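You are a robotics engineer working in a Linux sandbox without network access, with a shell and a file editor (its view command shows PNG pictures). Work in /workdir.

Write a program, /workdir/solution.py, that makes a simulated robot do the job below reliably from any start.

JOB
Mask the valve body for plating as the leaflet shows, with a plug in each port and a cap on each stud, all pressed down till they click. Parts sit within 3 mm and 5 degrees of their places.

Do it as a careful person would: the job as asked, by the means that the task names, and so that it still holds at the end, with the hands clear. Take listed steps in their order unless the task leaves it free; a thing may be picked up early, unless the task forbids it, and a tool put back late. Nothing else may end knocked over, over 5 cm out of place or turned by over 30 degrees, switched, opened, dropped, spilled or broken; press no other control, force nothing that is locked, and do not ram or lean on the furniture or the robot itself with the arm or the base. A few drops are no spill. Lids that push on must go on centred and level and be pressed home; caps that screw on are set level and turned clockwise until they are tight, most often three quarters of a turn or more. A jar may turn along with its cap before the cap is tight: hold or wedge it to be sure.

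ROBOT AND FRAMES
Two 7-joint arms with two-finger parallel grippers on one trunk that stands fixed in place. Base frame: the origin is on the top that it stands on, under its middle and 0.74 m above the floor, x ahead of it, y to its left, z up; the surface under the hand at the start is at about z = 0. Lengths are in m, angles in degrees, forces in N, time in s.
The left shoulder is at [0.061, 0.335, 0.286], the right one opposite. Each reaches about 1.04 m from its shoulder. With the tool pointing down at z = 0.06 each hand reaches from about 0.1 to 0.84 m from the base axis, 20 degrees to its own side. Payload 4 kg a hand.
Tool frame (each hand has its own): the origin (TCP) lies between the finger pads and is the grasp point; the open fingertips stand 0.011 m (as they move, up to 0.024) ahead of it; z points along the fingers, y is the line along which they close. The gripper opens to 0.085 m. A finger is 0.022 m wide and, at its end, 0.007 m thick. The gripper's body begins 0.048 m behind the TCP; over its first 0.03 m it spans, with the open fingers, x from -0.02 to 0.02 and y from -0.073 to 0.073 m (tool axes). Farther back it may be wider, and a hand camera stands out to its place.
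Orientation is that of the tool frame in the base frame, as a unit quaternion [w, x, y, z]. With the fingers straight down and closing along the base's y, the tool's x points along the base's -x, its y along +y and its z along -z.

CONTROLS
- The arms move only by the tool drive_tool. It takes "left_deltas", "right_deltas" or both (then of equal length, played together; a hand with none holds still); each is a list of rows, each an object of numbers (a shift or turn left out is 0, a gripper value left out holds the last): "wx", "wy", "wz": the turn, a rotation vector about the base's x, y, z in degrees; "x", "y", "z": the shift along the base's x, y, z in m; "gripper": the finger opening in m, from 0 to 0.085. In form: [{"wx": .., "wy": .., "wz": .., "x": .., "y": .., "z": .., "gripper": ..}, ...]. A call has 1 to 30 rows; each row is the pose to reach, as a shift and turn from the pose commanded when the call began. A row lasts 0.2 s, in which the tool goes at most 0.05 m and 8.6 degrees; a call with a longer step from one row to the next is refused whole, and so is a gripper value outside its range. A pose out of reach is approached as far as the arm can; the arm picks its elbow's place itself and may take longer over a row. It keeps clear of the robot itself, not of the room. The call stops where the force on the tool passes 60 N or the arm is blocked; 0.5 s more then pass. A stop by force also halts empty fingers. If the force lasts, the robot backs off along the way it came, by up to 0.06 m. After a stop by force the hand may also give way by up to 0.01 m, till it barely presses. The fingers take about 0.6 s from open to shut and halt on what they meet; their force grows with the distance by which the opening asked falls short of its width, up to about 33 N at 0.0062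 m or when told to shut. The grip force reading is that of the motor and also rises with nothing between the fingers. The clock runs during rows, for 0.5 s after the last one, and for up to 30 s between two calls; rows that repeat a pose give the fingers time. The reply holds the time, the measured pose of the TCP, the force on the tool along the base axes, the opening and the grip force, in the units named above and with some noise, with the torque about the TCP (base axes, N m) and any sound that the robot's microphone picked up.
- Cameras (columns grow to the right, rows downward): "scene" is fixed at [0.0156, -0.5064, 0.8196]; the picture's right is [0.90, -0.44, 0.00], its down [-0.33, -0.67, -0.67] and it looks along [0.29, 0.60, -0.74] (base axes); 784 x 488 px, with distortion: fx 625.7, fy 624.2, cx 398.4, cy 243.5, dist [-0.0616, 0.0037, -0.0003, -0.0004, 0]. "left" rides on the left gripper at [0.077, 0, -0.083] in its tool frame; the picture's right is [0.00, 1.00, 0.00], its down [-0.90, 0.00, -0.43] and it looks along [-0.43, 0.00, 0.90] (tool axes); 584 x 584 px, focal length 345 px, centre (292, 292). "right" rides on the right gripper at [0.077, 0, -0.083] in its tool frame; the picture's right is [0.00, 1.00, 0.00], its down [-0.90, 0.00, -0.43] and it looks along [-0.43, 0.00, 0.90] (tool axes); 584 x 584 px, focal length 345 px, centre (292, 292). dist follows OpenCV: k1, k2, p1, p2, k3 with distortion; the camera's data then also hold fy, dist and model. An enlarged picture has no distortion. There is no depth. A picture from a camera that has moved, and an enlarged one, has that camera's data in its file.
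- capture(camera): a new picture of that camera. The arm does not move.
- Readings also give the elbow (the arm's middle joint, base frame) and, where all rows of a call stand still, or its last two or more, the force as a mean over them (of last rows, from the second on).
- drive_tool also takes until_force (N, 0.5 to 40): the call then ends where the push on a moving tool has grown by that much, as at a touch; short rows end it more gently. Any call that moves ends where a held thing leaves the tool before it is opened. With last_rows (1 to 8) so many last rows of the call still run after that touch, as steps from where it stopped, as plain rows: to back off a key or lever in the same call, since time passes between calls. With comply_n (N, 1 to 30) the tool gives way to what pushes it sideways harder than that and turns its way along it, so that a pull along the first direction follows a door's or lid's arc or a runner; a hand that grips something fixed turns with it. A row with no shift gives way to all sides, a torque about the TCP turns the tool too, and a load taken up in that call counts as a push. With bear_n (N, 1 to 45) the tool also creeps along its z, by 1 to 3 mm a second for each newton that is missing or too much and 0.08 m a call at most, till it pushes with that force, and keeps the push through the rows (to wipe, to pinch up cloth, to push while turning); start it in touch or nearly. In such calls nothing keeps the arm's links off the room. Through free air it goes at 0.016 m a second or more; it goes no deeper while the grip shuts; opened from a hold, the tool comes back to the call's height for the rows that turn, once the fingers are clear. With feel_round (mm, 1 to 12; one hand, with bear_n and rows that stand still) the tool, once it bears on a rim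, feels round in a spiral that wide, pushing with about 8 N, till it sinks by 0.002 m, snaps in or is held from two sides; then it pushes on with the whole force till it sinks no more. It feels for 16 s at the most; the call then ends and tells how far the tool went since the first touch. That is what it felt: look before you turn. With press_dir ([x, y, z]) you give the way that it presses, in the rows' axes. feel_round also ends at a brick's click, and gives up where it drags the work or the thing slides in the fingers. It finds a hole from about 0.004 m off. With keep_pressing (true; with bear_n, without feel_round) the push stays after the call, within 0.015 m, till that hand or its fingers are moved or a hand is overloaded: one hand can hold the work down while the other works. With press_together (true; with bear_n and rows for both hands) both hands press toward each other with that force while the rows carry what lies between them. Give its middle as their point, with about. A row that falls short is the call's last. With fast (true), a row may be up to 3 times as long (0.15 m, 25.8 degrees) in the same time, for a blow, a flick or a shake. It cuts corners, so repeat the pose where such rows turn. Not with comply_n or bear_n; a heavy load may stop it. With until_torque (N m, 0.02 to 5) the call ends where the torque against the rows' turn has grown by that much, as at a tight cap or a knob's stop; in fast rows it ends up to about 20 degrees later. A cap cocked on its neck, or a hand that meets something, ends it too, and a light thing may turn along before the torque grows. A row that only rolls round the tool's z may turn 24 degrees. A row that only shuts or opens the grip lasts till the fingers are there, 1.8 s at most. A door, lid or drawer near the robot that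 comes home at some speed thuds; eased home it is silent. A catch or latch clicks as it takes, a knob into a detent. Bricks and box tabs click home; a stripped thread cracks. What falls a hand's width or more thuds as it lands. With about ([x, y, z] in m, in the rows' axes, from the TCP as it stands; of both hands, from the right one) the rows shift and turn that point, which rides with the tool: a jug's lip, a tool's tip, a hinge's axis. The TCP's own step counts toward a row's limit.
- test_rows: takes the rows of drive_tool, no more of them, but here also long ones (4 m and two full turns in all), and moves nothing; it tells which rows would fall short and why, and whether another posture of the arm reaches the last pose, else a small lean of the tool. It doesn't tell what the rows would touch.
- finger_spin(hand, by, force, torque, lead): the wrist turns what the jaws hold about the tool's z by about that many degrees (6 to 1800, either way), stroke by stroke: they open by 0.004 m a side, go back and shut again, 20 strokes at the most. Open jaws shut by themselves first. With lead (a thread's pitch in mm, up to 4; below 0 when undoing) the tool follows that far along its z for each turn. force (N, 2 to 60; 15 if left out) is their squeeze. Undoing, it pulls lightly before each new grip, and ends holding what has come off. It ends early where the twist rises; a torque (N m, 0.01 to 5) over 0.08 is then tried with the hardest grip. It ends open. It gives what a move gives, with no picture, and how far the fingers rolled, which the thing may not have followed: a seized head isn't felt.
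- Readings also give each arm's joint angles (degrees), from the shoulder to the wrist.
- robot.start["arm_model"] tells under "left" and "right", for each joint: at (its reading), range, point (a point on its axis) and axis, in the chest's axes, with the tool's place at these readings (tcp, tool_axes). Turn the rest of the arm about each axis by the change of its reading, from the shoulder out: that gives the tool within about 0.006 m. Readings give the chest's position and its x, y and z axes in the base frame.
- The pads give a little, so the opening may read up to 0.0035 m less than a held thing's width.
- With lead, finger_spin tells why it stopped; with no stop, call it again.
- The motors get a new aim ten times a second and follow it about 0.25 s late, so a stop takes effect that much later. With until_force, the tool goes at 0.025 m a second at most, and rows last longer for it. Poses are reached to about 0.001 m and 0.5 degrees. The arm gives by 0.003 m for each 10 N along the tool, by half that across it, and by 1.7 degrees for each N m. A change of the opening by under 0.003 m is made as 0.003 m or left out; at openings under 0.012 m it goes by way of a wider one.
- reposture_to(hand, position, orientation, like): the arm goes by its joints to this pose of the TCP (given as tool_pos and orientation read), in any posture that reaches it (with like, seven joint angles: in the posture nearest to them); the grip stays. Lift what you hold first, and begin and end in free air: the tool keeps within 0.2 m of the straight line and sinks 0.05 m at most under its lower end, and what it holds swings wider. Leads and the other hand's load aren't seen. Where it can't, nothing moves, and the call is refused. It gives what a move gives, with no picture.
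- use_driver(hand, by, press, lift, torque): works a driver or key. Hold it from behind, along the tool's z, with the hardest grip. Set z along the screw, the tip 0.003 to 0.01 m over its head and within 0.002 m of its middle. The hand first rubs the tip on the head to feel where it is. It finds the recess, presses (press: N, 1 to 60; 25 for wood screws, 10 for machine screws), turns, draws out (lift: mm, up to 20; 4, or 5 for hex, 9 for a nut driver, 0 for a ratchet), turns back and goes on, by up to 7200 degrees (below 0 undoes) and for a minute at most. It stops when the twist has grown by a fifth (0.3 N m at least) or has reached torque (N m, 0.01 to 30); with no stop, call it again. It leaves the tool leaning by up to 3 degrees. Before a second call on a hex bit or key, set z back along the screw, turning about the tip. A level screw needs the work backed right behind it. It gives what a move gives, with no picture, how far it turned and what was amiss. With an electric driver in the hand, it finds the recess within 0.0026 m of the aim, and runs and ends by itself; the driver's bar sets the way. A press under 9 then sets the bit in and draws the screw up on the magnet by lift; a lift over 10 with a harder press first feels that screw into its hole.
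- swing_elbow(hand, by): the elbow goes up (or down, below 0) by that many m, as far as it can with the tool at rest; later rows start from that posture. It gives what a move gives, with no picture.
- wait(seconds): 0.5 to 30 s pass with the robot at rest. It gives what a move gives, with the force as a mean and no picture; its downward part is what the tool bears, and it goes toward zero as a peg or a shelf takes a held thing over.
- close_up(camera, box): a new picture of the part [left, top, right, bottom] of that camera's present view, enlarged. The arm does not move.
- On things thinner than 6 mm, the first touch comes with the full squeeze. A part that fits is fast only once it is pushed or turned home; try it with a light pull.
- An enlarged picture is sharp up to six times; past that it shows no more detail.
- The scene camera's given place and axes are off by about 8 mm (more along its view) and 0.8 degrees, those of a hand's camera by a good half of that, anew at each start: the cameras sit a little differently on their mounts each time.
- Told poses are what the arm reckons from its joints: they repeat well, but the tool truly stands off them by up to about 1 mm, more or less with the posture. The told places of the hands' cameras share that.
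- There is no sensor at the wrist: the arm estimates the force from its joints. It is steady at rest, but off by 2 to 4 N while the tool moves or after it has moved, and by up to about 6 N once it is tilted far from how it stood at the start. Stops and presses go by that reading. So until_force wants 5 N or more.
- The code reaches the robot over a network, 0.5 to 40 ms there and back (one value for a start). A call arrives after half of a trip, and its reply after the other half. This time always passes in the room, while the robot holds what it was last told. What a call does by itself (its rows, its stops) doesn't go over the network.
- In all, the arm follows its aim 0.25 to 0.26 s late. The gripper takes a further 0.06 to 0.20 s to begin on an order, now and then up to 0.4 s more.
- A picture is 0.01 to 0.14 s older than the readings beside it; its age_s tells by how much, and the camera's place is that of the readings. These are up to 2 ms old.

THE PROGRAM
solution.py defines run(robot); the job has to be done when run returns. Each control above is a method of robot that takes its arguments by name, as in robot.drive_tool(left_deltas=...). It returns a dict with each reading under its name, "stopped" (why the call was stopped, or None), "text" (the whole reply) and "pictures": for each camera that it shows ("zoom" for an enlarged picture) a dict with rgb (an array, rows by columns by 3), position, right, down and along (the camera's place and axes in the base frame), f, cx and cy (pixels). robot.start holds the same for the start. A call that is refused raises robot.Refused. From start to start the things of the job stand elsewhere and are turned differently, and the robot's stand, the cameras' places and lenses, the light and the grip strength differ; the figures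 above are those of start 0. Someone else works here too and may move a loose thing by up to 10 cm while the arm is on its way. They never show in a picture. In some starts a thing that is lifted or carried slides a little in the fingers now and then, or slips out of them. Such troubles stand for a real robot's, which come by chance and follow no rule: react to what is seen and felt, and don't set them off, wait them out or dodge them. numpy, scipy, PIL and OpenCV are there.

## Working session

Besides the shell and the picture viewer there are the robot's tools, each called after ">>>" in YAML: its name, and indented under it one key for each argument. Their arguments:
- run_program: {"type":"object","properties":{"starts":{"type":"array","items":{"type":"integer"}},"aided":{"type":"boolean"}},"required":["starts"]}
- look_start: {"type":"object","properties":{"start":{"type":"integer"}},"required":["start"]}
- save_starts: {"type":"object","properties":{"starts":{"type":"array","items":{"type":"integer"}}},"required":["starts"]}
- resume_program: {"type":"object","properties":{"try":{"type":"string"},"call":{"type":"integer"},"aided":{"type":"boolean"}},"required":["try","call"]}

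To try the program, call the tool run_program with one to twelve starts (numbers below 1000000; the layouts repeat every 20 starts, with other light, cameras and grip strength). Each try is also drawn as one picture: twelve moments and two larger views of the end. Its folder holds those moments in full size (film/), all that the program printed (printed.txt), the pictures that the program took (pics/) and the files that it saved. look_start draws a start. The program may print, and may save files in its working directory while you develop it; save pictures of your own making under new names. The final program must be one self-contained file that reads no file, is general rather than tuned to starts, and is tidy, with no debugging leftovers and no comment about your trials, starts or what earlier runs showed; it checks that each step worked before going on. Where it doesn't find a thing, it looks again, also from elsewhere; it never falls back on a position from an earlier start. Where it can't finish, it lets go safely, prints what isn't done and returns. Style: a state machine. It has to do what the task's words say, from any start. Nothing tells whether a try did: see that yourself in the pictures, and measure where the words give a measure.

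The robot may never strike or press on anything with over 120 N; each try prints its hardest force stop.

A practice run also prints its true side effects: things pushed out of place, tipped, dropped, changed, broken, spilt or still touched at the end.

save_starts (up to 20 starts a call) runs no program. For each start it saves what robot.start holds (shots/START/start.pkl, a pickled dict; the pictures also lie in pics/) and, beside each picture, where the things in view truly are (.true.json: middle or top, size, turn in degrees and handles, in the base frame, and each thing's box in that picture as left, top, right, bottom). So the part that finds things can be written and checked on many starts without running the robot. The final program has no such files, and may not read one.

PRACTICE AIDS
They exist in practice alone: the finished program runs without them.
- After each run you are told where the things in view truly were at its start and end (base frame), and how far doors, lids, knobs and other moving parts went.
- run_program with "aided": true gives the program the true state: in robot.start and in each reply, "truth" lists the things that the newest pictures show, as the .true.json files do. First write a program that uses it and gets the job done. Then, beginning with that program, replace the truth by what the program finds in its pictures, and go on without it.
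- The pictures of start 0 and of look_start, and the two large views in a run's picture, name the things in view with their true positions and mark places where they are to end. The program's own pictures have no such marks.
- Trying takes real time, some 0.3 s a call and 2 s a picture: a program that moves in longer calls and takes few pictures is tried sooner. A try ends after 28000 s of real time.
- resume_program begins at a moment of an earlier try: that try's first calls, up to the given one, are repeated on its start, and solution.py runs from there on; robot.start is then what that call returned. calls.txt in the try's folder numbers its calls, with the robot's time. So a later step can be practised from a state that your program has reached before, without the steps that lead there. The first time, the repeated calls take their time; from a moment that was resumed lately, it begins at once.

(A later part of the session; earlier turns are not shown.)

```bash
cd /workdir && ls && cat dev/build.sh && wc -l dev/src/*.py
```

```text
dev
pics
runs
shots
solution.py
start0
#!/bin/bash
cd /workdir; cat dev/src/*.py > solution.py
[ "$1" = dev ] && cat dev/harness.py >> solution.py
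[ -n "$2" ] && cat $2 >> solution.py
python3 -m py_compile solution.py && rm -rf __pycache__
  303 dev/src/a_base.py
  400 dev/src/b_vision.py
  125 dev/src/c_room.py
  187 dev/src/d_hands.py
  163 dev/src/e_plan.py
  486 dev/src/f_job.py
 1664 total
```

```bash
cd /workdir && cat dev/src/a_base.py dev/src/b_vision.py
```

```text
"""Masks the valve body: large plugs, small plugs, then caps, as the leaflet lists them.

The parts lie on their sides. One hand picks a part up by its front end and offers it to the
other, which takes it from behind, along its axis, and presses it straight down till it clicks.
Both hand cameras are first calibrated on the valve body's ports. Lengths are in m, angles in
degrees, forces in N.
"""
from dataclasses import dataclass, replace
from enum import Enum, auto
from functools import lru_cache
from itertools import product

import cv2
import numpy as np
from scipy.ndimage import gaussian_filter1d, map_coordinates
from scipy.optimize import least_squares
from scipy.spatial import cKDTree
from scipy.spatial.transform import Rotation

MM = 0.001
UP = np.array([0.0, 0.0, 1.0])
DOWN = np.diag([-1.0, 1.0, -1.0])


# ---------------------------------------------------------------- geometry

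def unit(vector):
    vector = np.asarray(vector, float)
    return vector / np.linalg.norm(vector)


def turn(rotation_vector):
    return Rotation.from_rotvec(rotation_vector, degrees=True).as_matrix()


def frame(z, x):
    """Axes with this z, and x as near to the given one as may be."""
    z = unit(z)
    x = unit(np.asarray(x, float) - z * np.dot(x, z))
    return np.c_[x, np.cross(z, x), z]


def frame_round(z):
    return frame(z, np.eye(3)[np.argmin(np.abs(z))])


def heading(angle):
    return np.array([np.cos(np.radians(angle)), np.sin(np.radians(angle)), 0.0])


def bearing(vector):
    return np.degrees(np.arctan2(vector[1], vector[0]))


def angle_between(a, b):
    return np.degrees(np.arccos(np.clip(unit(a) @ unit(b), -1, 1)))


def nearest_turn(angle, to):
    return to + (angle - to + 180) % 360 - 180


def apart(a, b):
    """The distance between two points as seen from above."""
    return np.linalg.norm(a[:2] - b[:2])


def circle(count):
    angles = np.linspace(0, 2 * np.pi, count, endpoint=False)
    return np.c_[np.cos(angles), np.sin(angles), np.zeros(count)]


def soften(errors, scale):
    """Residuals whose squares add up to a Cauchy loss, so that outliers hardly count."""
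    return np.sign(errors) * np.sqrt(np.log1p((errors / scale) ** 2))


@dataclass
class Pose:
    at: np.ndarray
    axes: np.ndarray

    def outward(self, points):
        return self.at + np.asarray(points) @ self.axes.T

    def inward(self, points):
        return (np.asarray(points) - self.at) @ self.axes

    def __matmul__(self, other):
        return Pose(self.outward(other.at), self.axes @ other.axes)

    def inverse(self):
        return Pose(-self.at @ self.axes, self.axes.T)

    def shifted(self, shift):
        return Pose(self.at + shift, self.axes)

    def backed(self, distance):
        return self.shifted(-distance * self.axes[:, 2])

    def raised(self, height):
        return self.shifted(height * UP)

    def is_near(self, other, distance, angle):
        return (np.linalg.norm(self.at - other.at) < distance
                and np.trace(self.axes.T @ other.axes) > 1 + 2 * np.cos(np.radians(angle)))


def flat_pose(x, y, yaw, z=0.0):
    return Pose(np.array([x, y, z]), turn(yaw * UP))


@dataclass
class Solid:
    """A box with three half sizes, or a cylinder along z with its radius and half length."""
    pose: Pose
    half: np.ndarray

    def distance(self, points):
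        local = np.abs(self.pose.inward(points))
        if len(self.half) == 2:
            local = np.stack([np.hypot(local[..., 0], local[..., 1]), local[..., 2]], axis=-1)
        excess = local - self.half
        return np.linalg.norm(np.maximum(excess, 0), axis=-1) + np.minimum(excess.max(axis=-1), 0)

    def surface(self, spacing):
        if len(self.half) == 2:
            rings = product(np.linspace(-1, 1, int(2 * self.half[1] / spacing) + 2), circle(16))
            return self.pose.outward([self.half[1] * along * UP + self.half[0] * out for along, out in rings])
        grid = np.array(list(product(*[np.linspace(-1, 1, int(2 * half / spacing) + 2) for half in self.half])))
        return self.pose.outward(grid[np.abs(grid).max(axis=1) == 1] * self.half)

    def moved(self, by):
        return Solid(by @ self.pose, self.half)


def box(one_corner, other_corner):
    corners = np.array([one_corner, other_corner], float)
    return Solid(Pose(corners.mean(axis=0), np.eye(3)), np.ptp(corners, axis=0) / 2)


def rod(start, end, radius):
    start, end = np.asarray(start, float), np.asarray(end, float)
    return Solid(Pose((start + end) / 2, frame_round(end - start)), np.array([radius, np.linalg.norm(end - start) / 2]))


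# ---------------------------------------------------------------- the gripper

PAD_HALF_WIDTH, PAD_THICKNESS, FULL_OPENING = 11 * MM, 7.5 * MM, 85 * MM


def tip_ahead(width):
    """How far the fingertips stand ahead of the TCP at this opening."""
    return np.sqrt(0.0575 ** 2 - (width / 2 - 0.0057) ** 2) - 0.033


def finger_solids(width, side):
    """The pad, its carrier and the links of one finger, in the tool frame."""
    root = np.array([0, side * width / 2, tip_ahead(width)])
    return [box(root + np.array([-x, side * inner, -front]) * MM, root + np.array([x, side * outer, -back]) * MM)
            for x, inner, outer, front, back in [(11, 0, 7.5, 0, 37.5), (7.5, 7.5, 14, 6, 37.5),
                                                 (14, 4, 22, 34, 44), (19.5, 6, 31, 44, 64)]]


# The knuckles, the boxes on either side of the palm (one holds the camera) and the wrist.
HAND_SOLIDS = [box((-0.02, -0.07, -0.048), (0.02, 0.07, -0.1)), box((-0.06, -0.02, -0.083), (0, 0.02, -0.135)),
               box((0, -0.025, -0.068), (0.1, 0.025, -0.12)), box((0, -0.045, -0.12), (0.08, 0.045, -0.17)),
               rod((0, 0, -0.075), (0, 0, -0.15), 0.04), rod((0, 0, -0.15), (0, 0, -0.36), 0.048)]


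@lru_cache(maxsize=None)
def gripper_points(millimetres):
    """Points on the gripper at this opening, and the margin that each of them should keep."""
    groups = [(solid.surface(15 * MM), 10 * MM) for solid in HAND_SOLIDS]
    for side in (-1, 1):
        solids = finger_solids(millimetres * MM, side)
        groups += [(solid.surface(4 * MM), 1.5 * MM) for solid in solids[:2]]
        groups += [(solid.surface(7 * MM), 3 * MM) for solid in solids[2:]]
    return (np.vstack([points for points, _ in groups]),
            np.concatenate([np.full(len(points), margin) for points, margin in groups]))


def kept_margin(tool, width, solids):
    """The least share of its margin that a point of the gripper keeps from the solids."""
    points, margins = gripper_points(round(width / MM))
    points = tool.outward(points)
    return min((solid.distance(points) / margins).min() for solid in solids)


def is_clear(tool, width, solids, spare=0.0):
    """Whether the gripper keeps its margins from the solids, with so much to spare."""
    points, margins = gripper_points(round(width / MM))
    points = tool.outward(points)
    return all((solid.distance(points) - margins).min() > spare for solid in solids)


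# ---------------------------------------------------------------- the things of the job

class Kind:
    """A turned part. Its z axis runs from the front end, which goes in first, to the back.

    All is given in mm from the front end. pieces: its convex stretches, as (place, radius);
    waists: where it may be pinched, the best first; rest: the height of the front end and the
    slope of the axis when it lies on its side; back_grip: where the pressing fingers end; sunk: how
    far it ends under the valve's top; stroke: how far it goes in.
    """

    def __init__(self, name, colour, pieces, waists, rest, back_grip, sunk, stroke):
        self.name, self.colour = name, colour
        self.profile = [np.array(piece) * MM for piece in pieces]
        self.pieces = [np.vstack([radius * circle(32) + along * UP for along, radius in piece])
                       for piece in self.profile]
        self.length, self.radius = np.vstack(self.profile).max(axis=0)
        self.back_width = 2 * self.profile[-1][:, 1].max()
        self.waists = [(along * MM, 2 * np.interp(along * MM, *np.vstack(self.profile).T)) for along in waists]
        self.rest_height, self.rest_slope = rest[0] * MM, rest[1]
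        self.back_grip, self.sunk, self.stroke = back_grip * MM, sunk * MM, stroke * MM


HANDLE = [(17, 5.85), (40, 5.85), (41, 5.0)]
LARGE_PLUG = Kind("large plug", "red", [[(0, 6.1), (7, 7.7), (14, 7.7)], [(14, 11.5), (17, 11.5)], HANDLE],
                  waists=(15.5, 33, 7), rest=(15.1, -13.3), back_grip=23, sunk=14, stroke=14)
SMALL_PLUG = Kind("small plug", "blue", [[(0, 3.6), (7, 5.2), (14, 5.2)], [(14, 9.0), (17, 9.0)], HANDLE],
                  waists=(15.5, 33, 7), rest=(11.2, -7.5), back_grip=23, sunk=14, stroke=14)
CAP = Kind("cap", "yellow", [[(0, 8.5), (26, 8.5), (27.4, 7.9), (28, 6.5)]],
           waists=(2, 14, 24), rest=(8.5, 0), back_grip=15, sunk=0, stroke=22)
KINDS = (LARGE_PLUG, SMALL_PLUG, CAP)

VALVE_HALF = np.array([75, 42]) * MM
VALVE_TOP, STUD_RADIUS = 42 * MM, 5 * MM
PORT_RADIUS = {LARGE_PLUG: 8 * MM, SMALL_PLUG: 5.5 * MM}
PORT_CHAMFER = 1 * MM
SITES = [(kind, np.array([x, y, 0]) * MM) for kind, x, y in [
    (LARGE_PLUG, 18, 21), (LARGE_PLUG, -18, -21), (SMALL_PLUG, -54, 21), (SMALL_PLUG, 18, -21),
    (CAP, -54, -21), (CAP, 54, 21), (CAP, 54, -21)]]


@dataclass
class Part:
    """match tells how well it fitted the pictures; squash is what a grip leaves of its width along y."""
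    kind: Kind
    pose: Pose
    match: float = 0.0
    squash: float = 1.0

    @property
    def axis(self):
        return self.pose.axes[:, 2]

    @property
    def middle(self):
        return self.pose.outward(self.kind.length / 2 * UP)

    @property
    def slope(self):
        return np.degrees(np.arcsin(np.clip(self.axis[2], -1, 1)))

    @property
    def stands(self):
        return abs(self.slope) > 75

    @property
    def pieces(self):
        return [self.pose.outward(piece * [1, self.squash, 1]) for piece in self.kind.pieces]

    @property
    def lowest(self):
        return np.vstack(self.pieces)[:, 2].min()

    @property
    def solids(self):
        return [rod(piece[0, 0] * UP, piece[-1, 0] * UP, piece[:, 1].max()).moved(self.pose)
                for piece in self.kind.profile]

    def moved(self, by):
        return replace(self, pose=by @ self.pose)

    def shifted(self, shift):
        return replace(self, pose=self.pose.shifted(shift))

    def turned_round(self):
        return replace(self, pose=Pose(self.pose.outward(self.kind.length * UP), self.pose.axes @ DOWN))

    def squashed(self, direction, squash):
        axes = frame(self.axis, np.cross(direction, self.axis))
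        return replace(self, pose=Pose(self.pose.at, axes), squash=min(squash, 1.0))


def lying_part(kind, middle, direction, floor):
    slope = np.radians(kind.rest_slope)
    axis = heading(direction) * np.cos(slope) + UP * np.sin(slope)
    front = np.r_[(middle - axis * kind.length / 2)[:2], floor + kind.rest_height]
    return Part(kind, Pose(front, frame_round(axis)))


def standing_part(kind, middle, floor):
    return Part(kind, Pose(np.r_[middle[:2], floor], np.eye(3)))


def seated_part(valve, site):
    kind, place = SITES[site]
    return Part(kind, Pose(valve.outward(place) - kind.sunk * UP, np.eye(3)))


# ---------------------------------------------------------------- pictures

CAMERA_MOUNT = Pose(np.array([0.077, 0.0, -0.083]), frame([-0.429, 0, 0.9033], [0, 1, 0]))
PICTURE_SIZE, FOCAL_LENGTH = 584, 345.2
# Hue range, least saturation, and a mix of red, green and blue that is zero on greys.
COLOURS = {"red": (-20, 14, 0.42, (1, -1.5, 0.5)), "blue": (205, 240, 0.42, (-0.5, -0.5, 1)),
           "yellow": (36, 62, 0.55, (-0.3, 1, -0.7)), "wood": (16, 39, 0.26, (1, 0, -1)),
           "steel blue": (185, 225, 0.2, (-1, 0, 1))}


class Camera:
    """What is known of a hand camera: its colour cast, and how it truly sits on its mount."""

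    def __init__(self):
        self.white = None
        self.offset = Pose(np.zeros(3), np.eye(3))


class View:
    """A picture with the camera's place. The camera's axes are right, down and along."""

    def __init__(self, picture, camera, tcp):
        self.camera = camera
        self.told = Pose(tcp, frame(picture["along"], picture["right"]) @ CAMERA_MOUNT.axes.T) @ CAMERA_MOUNT
        self.focal, self.centre = picture["f"], np.array([picture["cx"], picture["cy"]])
        rgb = picture["rgb"].astype(np.float32)
        if camera.white is None:
            camera.white = np.median(rgb[60:350, 60:520], axis=(0, 1))
        self.rgb = cv2.GaussianBlur(rgb / camera.white, (0, 0), 0.7)
        self.hsv = cv2.cvtColor(self.rgb, cv2.COLOR_RGB2HSV)
        self.brightness = np.log(self.rgb.mean(axis=2) + 0.08)
        self.hidden = np.pad(np.zeros((PICTURE_SIZE - 6,) * 2, np.uint8), 3, constant_values=1)

    @property
    def eye(self):
        return self.told @ self.camera.offset

    def project(self, points):
        local = self.eye.inward(points)
        return self.centre + self.focal * local[..., :2] / np.maximum(local[..., 2:], 1e-3)

    def on_level(self, pixels, height, eye=None):
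        """Where the rays through these pixels meet a level plane."""
        eye = eye or self.eye
        flat = (np.asarray(pixels, float) - self.centre) / self.focal
        rays = np.concatenate([flat, np.ones_like(flat[..., :1])], axis=-1) @ eye.axes.T
        return eye.at + rays * (height - eye.at[2]) / np.minimum(rays[..., 2:], -1e-3)

    def pixel_size(self, point):
        return self.eye.inward(point)[2] / self.focal

    def silhouette(self, pieces):
        canvas = np.zeros_like(self.hidden)
        for piece in pieces:
            corners = self.project(piece[self.eye.inward(piece)[:, 2] > 0.02]) - 0.5
            if len(corners):
                cv2.fillConvexPoly(canvas, cv2.convexHull(np.int32(corners * 16)), 1, shift=4)
        return canvas

    def hide_fingers(self, tool, width):
        """Marks where fingers cover or mirror what they hold; one that stands behind it does neither."""
        for side in (-1, 1):
            if side * tool.inward(self.eye.at)[1] > -0.03:
                solids = [Solid(tool @ solid.pose, solid.half + 1.2 * MM) for solid in finger_solids(width, side)]
                self.hidden |= self.silhouette([solid.surface(1.0) for solid in solids])

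    def clear_at(self, pixels):
        pixels = np.clip(pixels, 0, PICTURE_SIZE - 1).astype(int)
        return self.hidden[pixels[..., 1], pixels[..., 0]] == 0

    def shows(self, points):
        return self.clear_at(self.project(points))

    def mask(self, colour):
        low, high, least, _ = COLOURS[colour]
        hue, saturation, value = cv2.split(self.hsv)
        found = ((hue - low) % 360 < high - low) & (saturation > least) & (saturation * value > 0.07)
        return cv2.morphologyEx(found.astype(np.uint8), cv2.MORPH_OPEN, np.ones((3, 3), np.uint8))

    def sharpened(self, border, colour):
< truncated lines 385-392 >
...(axis=1))]

    def outline(self, colour, near, reach):
        """The edge points of this colour's patches that come within reach of a point."""
        pixel, radius = self.project(near), reach / self.pixel_size(near)
        points = np.vstack([np.zeros((0, 2))] + [
            self.sharpened(border, colour) for border in borders(self.mask(colour))
            if np.linalg.norm(border - pixel, axis=1).min() < radius])
        return points[np.linalg.norm(points - pixel, axis=1) < radius]

    def gaps(self, pixels, pieces):
        """How many pixels each point lies outside the silhouette of these convex pieces."""
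        gaps = []
        for piece in pieces:
            corners = self.project(piece)
            hull = corners[cv2.convexHull(corners.astype(np.float32), returnPoints=False)[:, 0]]
            normals = (np.roll(hull, -1, axis=0) - hull)[:, ::-1] * [1, -1]
            normals /= np.linalg.norm(normals, axis=1)[:, None] + 1e-12
            gaps.append((pixels @ normals.T - (hull * normals).sum(axis=1)).max(axis=1))
        return np.min(gaps, axis=0)

    def match(self, pixels, pieces, tolerance):
        """The share of the pieces' silhouette along which edge points were found."""
        border = np.vstack([np.zeros((0, 2))] + borders(self.silhouette(pieces)))
        if not len(border) or not len(pixels):
            return 0.0
        distances, _ = cKDTree(pixels).query(border[self.clear_at(border)])
        found = np.sum(distances < 1.2 + tolerance / self.pixel_size(pieces[0][0]))
        return float(found / max(len(distances), 0.3 * len(border)))


def borders(mask):
    """The outer borders of a mask's patches, as pixel coordinates."""
    found, _ = cv2.findContours(mask, cv2.RETR_EXTERNAL, cv2.CHAIN_APPROX_NONE)
    return [border[:, 0] + 0.5 for border in found if len(border) >= 16]


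def grown(mask, pixels):
    return cv2.dilate(mask, np.ones((2 * pixels + 1,) * 2, np.uint8))


def sample(image, pixels):
    return map_coordinates(image, [pixels[..., 1] - 0.5, pixels[..., 0] - 0.5], order=1, mode="nearest")


def peak_place(profiles, steps):
    """The middle of each row's highest peak."""
    highest = steps[profiles.argmax(axis=1)][:, None]
    weights = np.maximum(profiles - 0.6 * profiles.max(axis=1)[:, None], 0) + 1e-12
    weights *= np.abs(steps - highest) < 0.25 * np.ptp(steps)
    return weights @ steps / weights.sum(axis=1)


def thinned(points, count):
    return points[::max(1, len(points) // count)]


# ---------------------------------------------------------------- finding parts

def fit_part(guess, views, bounds, reach=10 * MM):
    """Fits a part's silhouette to its colour's edges; bounds(part) gives further residuals."""
    kind = guess.kind
    edges = [view.outline(kind.colour, guess.middle, kind.length / 2 + reach) for view in views]
    if min(len(points) for points in edges) < 12:
        return replace(guess, match=0.0)
    used = [thinned(points, 110) for points in edges]
    half = Pose(kind.length / 2 * UP, np.eye(3))

    def placed(change):
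        return replace(guess, pose=guess.pose @ half @ Pose(change[:3] * MM, turn([*change[3:], 0])) @ half.inverse())

    def residuals(change, scale):
        part = placed(change)
        pieces = part.pieces
        return np.concatenate([bounds(part)] + [
            soften(view.gaps(points, pieces) * view.pixel_size(part.middle), scale) * np.sqrt(60 / len(points))
            for view, points in zip(views, used)])

    change = np.zeros(5)
    for scale in (2 * MM, 0.3 * MM):
        change = least_squares(residuals, change, args=(scale,), method="lm", max_nfev=120, xtol=1e-4, ftol=1e-4).x
    part = placed(change)
    return replace(part, match=np.mean([view.match(points, part.pieces, 0.4 * MM)
                                        for view, points in zip(views, edges)]))


def as_high_as(expected):
    """Bounds for a part that may have turned and moved on what it rests on."""
    return lambda part: [(part.middle[2] - expected.middle[2]) / (0.2 * MM), (part.slope - expected.slope) / 0.5]


def sloping_like(expected):
    """Loose bounds for a part at any height, which may also lean on something."""
    return lambda part: soften(np.array([part.slope - expected.slope]), 1.0)


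def upright(part):
    """Bounds for a part that stands on one end."""
    return part.axis[:2] / 0.002


def gripped_like(expected):
    """Bounds for a part between the pads: it may slide and swing, but hardly along its y."""
    def bounds(part):
        shift = (part.middle - expected.middle) @ expected.pose.axes
        swing = np.degrees(part.axis @ expected.pose.axes)[:2]
        return np.r_[shift / np.array([0.8, 0.6, 1.2]) / MM, swing / [2.0, 0.5]]
    return bounds


def likeliest_lying(kind, views, spot):
    """The lying part near a spot whose shape from above best covers its colour in all views."""
    corner, masks, best = spot[:2] - 30 * MM, [np.float32(view.mask(kind.colour)) for view in views], (-1.0, None)
    for floor in np.arange(0, 0.05, 0.007):
        coloured = np.mean([level_map(view, mask, floor + 9 * MM, corner - 25 * MM, (111, 111))[0]
                            for view, mask in zip(views, masks)], axis=0)
        for direction in range(0, 360, 15):
            stamp = np.zeros((55, 55), np.uint8)
            for piece in lying_part(kind, np.zeros(3), direction, 0).pieces:
                cv2.fillConvexPoly(stamp, cv2.convexHull(np.int32((piece[:, 1::-1] / MM + 27) * 16)), 1, shift=4)
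            ring = grown(stamp, 2) - stamp
            scores = cv2.filter2D(coloured, -1, stamp / stamp.sum() - 0.4 * ring / ring.sum())[25:-25, 25:-25]
            cell = np.unravel_index(scores.argmax(), scores.shape)
            if scores[cell] > best[0]:
                best = scores[cell], lying_part(kind, np.r_[corner + np.array(cell) * MM, 0], direction, floor)
    return best[1]


def shows_bore(cap, view):
    """Whether a cap's back face, which has to be turned to the camera, has a dark middle."""
    rim, middle = (sample(view.brightness, view.project(cap.pose.outward(CAP.length * UP + radius * circle(24))))
                   for radius in (7 * MM, 3 * MM))
    return np.percentile(rim - middle, 25) > 0.4


def faces_right_way(cap, views):
    """Whether a cap's ends are as supposed: the bore tells if it stands, else the closed end's fillet."""
    if cap.stands:
        return not shows_bore(cap, views[0]) if cap.slope > 0 else shows_bore(cap.turned_round(), views[0])

    def snugness(guess, view):
        fit = fit_part(guess, [view], sloping_like(guess))
        gaps = view.gaps(view.outline(CAP.colour, fit.middle, CAP.length), fit.pieces)
        return np.sum(1 / (1 + (gaps * view.pixel_size(fit.middle) / (0.2 * MM)) ** 2)) / max(len(gaps), 1)

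    return sum(snugness(cap, view) - snugness(cap.turned_round(), view) for view in views) >= 0


def find_part(kind, from_above, aslant, spot):
    """The part near a spot, from two views: lying either way round, or standing on either end."""
    views = [from_above, aslant]
    lying = likeliest_lying(kind, views, spot)
    standing = standing_part(kind, lying.middle, lying.lowest)
    guesses = [lying, lying_part(kind, lying.middle, bearing(-lying.axis), lying.lowest),
               standing, standing.turned_round()]
    part = max((fit_part(guess, views, sloping_like(guess)) for guess in guesses), key=lambda fit: fit.match)
    if part.stands:
        part = fit_part(part, views, upright)
    if kind is CAP and not faces_right_way(part, [from_above]):
        part = part.turned_round()
    part.match = np.mean([fit_part(part, [view], as_high_as(part)).match for view in views])
    return part.shifted(-part.lowest * UP) if part.lowest < 4 * MM else part


def patches(view, mask, height):
    """Each patch of a mask as a box of this height on the table, its x along its longer side."""
    found = []
    for border in borders(mask):
        middle, sides, angle = cv2.minAreaRect(np.float32(view.on_level(border, 12 * MM)[:, :2] / MM))
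        pose = flat_pose(*np.array(middle) * MM, angle + 90 * (sides[0] < sides[1]), height / 2)
        found.append(Solid(pose, np.array([max(sides) * MM, min(sides) * MM, height]) / 2))
    return found


# ---------------------------------------------------------------- finding the valve body

def level_map(view, image, height, corner, shape):
    """The image as it would lie on a level plane, at a pixel a millimetre, x down the rows."""
    grid = np.moveaxis(np.indices(shape), 0, -1) * MM + corner
    points = np.dstack([grid, np.full(shape, height)])
    return sample(image, view.project(points)), view.shows(points)


def disc_mean(image, outer, inner=-1.0):
    radii = np.linalg.norm(np.indices((41, 41)) - 20, axis=0)
    kernel = np.float32((radii <= outer) & (radii > inner))
    return cv2.filter2D(image, -1, kernel / kernel.sum())


def search_valve(view):
    """The valve body's rough pose from the pattern of its ports, open or plugged, or None."""
    corner, shape = np.array([0.0, -0.48]), (500, 960)
    brightness, shown = level_map(view, view.brightness, VALVE_TOP, corner, shape)
    saturation, _ = level_map(view, view.hsv[..., 1], VALVE_TOP, corner, shape)
    scores = {}
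    for kind, bore in PORT_RADIUS.items():
        bore, flange = bore / MM, kind.radius / MM
        contrast = disc_mean(brightness, bore + 5, bore + 2) - disc_mean(brightness, bore - 1)
        is_open = np.tanh(contrast / 0.5) * (disc_mean(saturation, bore + 6, bore + 2) < 0.22)
        coloured, _ = level_map(view, np.float32(view.mask(kind.colour)), VALVE_TOP, corner, shape)
        plugged = disc_mean(coloured, flange) - disc_mean(coloured, flange + 5, flange + 1)
        scores[kind] = np.pad(np.sqrt(np.maximum(np.maximum(is_open, plugged), 0)) * shown, 60)
    best = (0.45, None)
    for yaw in range(0, 360, 2):
        total = np.ones(shape, np.float32)
        for kind, place in SITES[:4]:
            row, column = np.rint(60 + (turn(yaw * UP) @ place)[:2] / MM).astype(int)
            total *= scores[kind][row:row + shape[0], column:column + shape[1]]
        cell = np.unravel_index(total.argmax(), shape)
        if total[cell] > best[0]:
            best = total[cell], flat_pose(*(corner + np.array(cell) * MM), yaw, VALVE_TOP)
    return best[1]


def port_edge(view, valve, site, reach):
    """The pixels at which a port's dark bore ends, looked for within reach of where it should."""
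    kind, place = SITES[site]
    steps = np.linspace(-reach, reach, 41)
    middle, spokes = valve.outward(place) - PORT_CHAMFER * UP, circle(36)
    points = middle + spokes[:, None] * (PORT_RADIUS[kind] + steps[:, None])
    rise = np.gradient(sample(view.brightness, view.project(points)), steps / MM, axis=1)
    edge = middle + spokes * (PORT_RADIUS[kind] + peak_place(rise, steps))[:, None]
    return view.project(edge[(rise.max(axis=1) > 0.08) & view.shows(edge)])


def port_errors(view, valve, site, pixels, eye=None):
    kind, place = SITES[site]
    points = view.on_level(pixels, valve.at[2] - PORT_CHAMFER, eye)
    return np.linalg.norm((points - valve.outward(place))[:, :2], axis=1) - PORT_RADIUS[kind]


def fit_valve(view, guess, filled):
    """Refines the valve body's pose on its open ports and seated plugs; also tells each one's match."""
    valve = guess

    def errors(pose, site, pixels):
        if site not in filled:
            return port_errors(view, pose, site, pixels)
        plug = seated_part(pose, site)
        pieces = [plug.pose.outward(piece) for piece in plug.kind.pieces[1:]]
        return view.gaps(pixels, pieces) * view.pixel_size(pose.at)

    def edge(site, reach):
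        if site not in filled:
            return port_edge(view, valve, site, reach)
        pixels = view.outline(SITES[site][0].colour, seated_part(valve, site).middle + 6 * MM * UP, 24 * MM)
        return thinned(pixels[np.abs(errors(valve, site, pixels)) < 2 * reach], 40)

    for reach in (3.5 * MM, 2 * MM, 1.5 * MM):
        edges = [edge(site, reach) for site in range(4)]
        if sum(len(pixels) for pixels in edges) < 20:
            return guess, np.zeros(4)

        def residuals(change):
            pose = valve @ flat_pose(change[0] * MM, change[1] * MM, change[2])
            return soften(np.concatenate([errors(pose, *item) for item in enumerate(edges)]), reach / 6)

        x, y, yaw = least_squares(residuals, np.zeros(3), method="lm", xtol=1e-4, ftol=1e-4).x
        valve = valve @ flat_pose(x * MM, y * MM, yaw)
    return valve, np.array([np.sum(np.abs(errors(valve, site, pixels)) < 0.7 * MM) / max(len(pixels), 36)
                            for site, pixels in enumerate(edges)])


def covered(view, valve, site):
    """The share of a seated part's silhouette that has the part's colour."""
    part = seated_part(valve, site)
    pieces = [np.maximum(piece, [-np.inf, -np.inf, valve.at[2]]) for piece in part.pieces]
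    inside = (view.silhouette(pieces) > 0) & (view.hidden == 0)
    return view.mask(part.kind.colour)[inside].mean() if inside.any() else None


def stands_in_site(view, valve, site):
    """Whether a part stands upright in its site, be it pressed home or not."""
    seated = seated_part(valve, site)

    def bounds(part):
        return np.r_[part.axis[:2] / 0.02, (part.middle - seated.middle) / np.array([0.3, 0.3, 3]) / MM]

    return fit_part(seated, [view], bounds).match > 0.6


def calibrate_camera(camera, sightings):
    """Finds the camera's offset that makes its views of the open ports agree.

    sightings holds each view with the valve body's rough pose as seen in it. Returns the valve
    body's pose and the largest typical error of a view.
    """
    views, guesses = zip(*sightings)
    start, values = guesses[-1], np.zeros(10)

    def unpack(values):
        return (Pose(values[:3] * MM, turn(values[3:6])),
                start @ flat_pose(values[6] * MM, values[7] * MM, values[8], values[9] * MM))

    def errors(values):
        offset, valve = unpack(values)
        return [np.concatenate([port_errors(view, valve, site, pixels, view.told @ offset)
                                for site, pixels in enumerate(ports)])
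                for view, ports in zip(views, edges)]

    def residuals(values, scale):
        expected = np.r_[values[:3] / 5, values[3:6] / 0.5, values[9] / 0.7]
        return np.r_[0.3 * soften(np.concatenate(errors(values)), scale), expected]

    for scales in [(4 * MM, 1 * MM), (1 * MM, 0.3 * MM), (0.3 * MM,)]:
        fits = [fit_valve(view, guess, set())[0] for view, guess in zip(views, guesses)]
        edges = [[port_edge(view, fit, site, 2 * MM) for site in range(4)] for view, fit in zip(views, fits)]
        for scale in scales:
            values = least_squares(residuals, values, args=(scale,), method="lm").x
        camera.offset, valve = unpack(values)
        guesses = [valve] * len(views)
    return valve, max(np.median(np.abs(each)) for each in errors(values))
```

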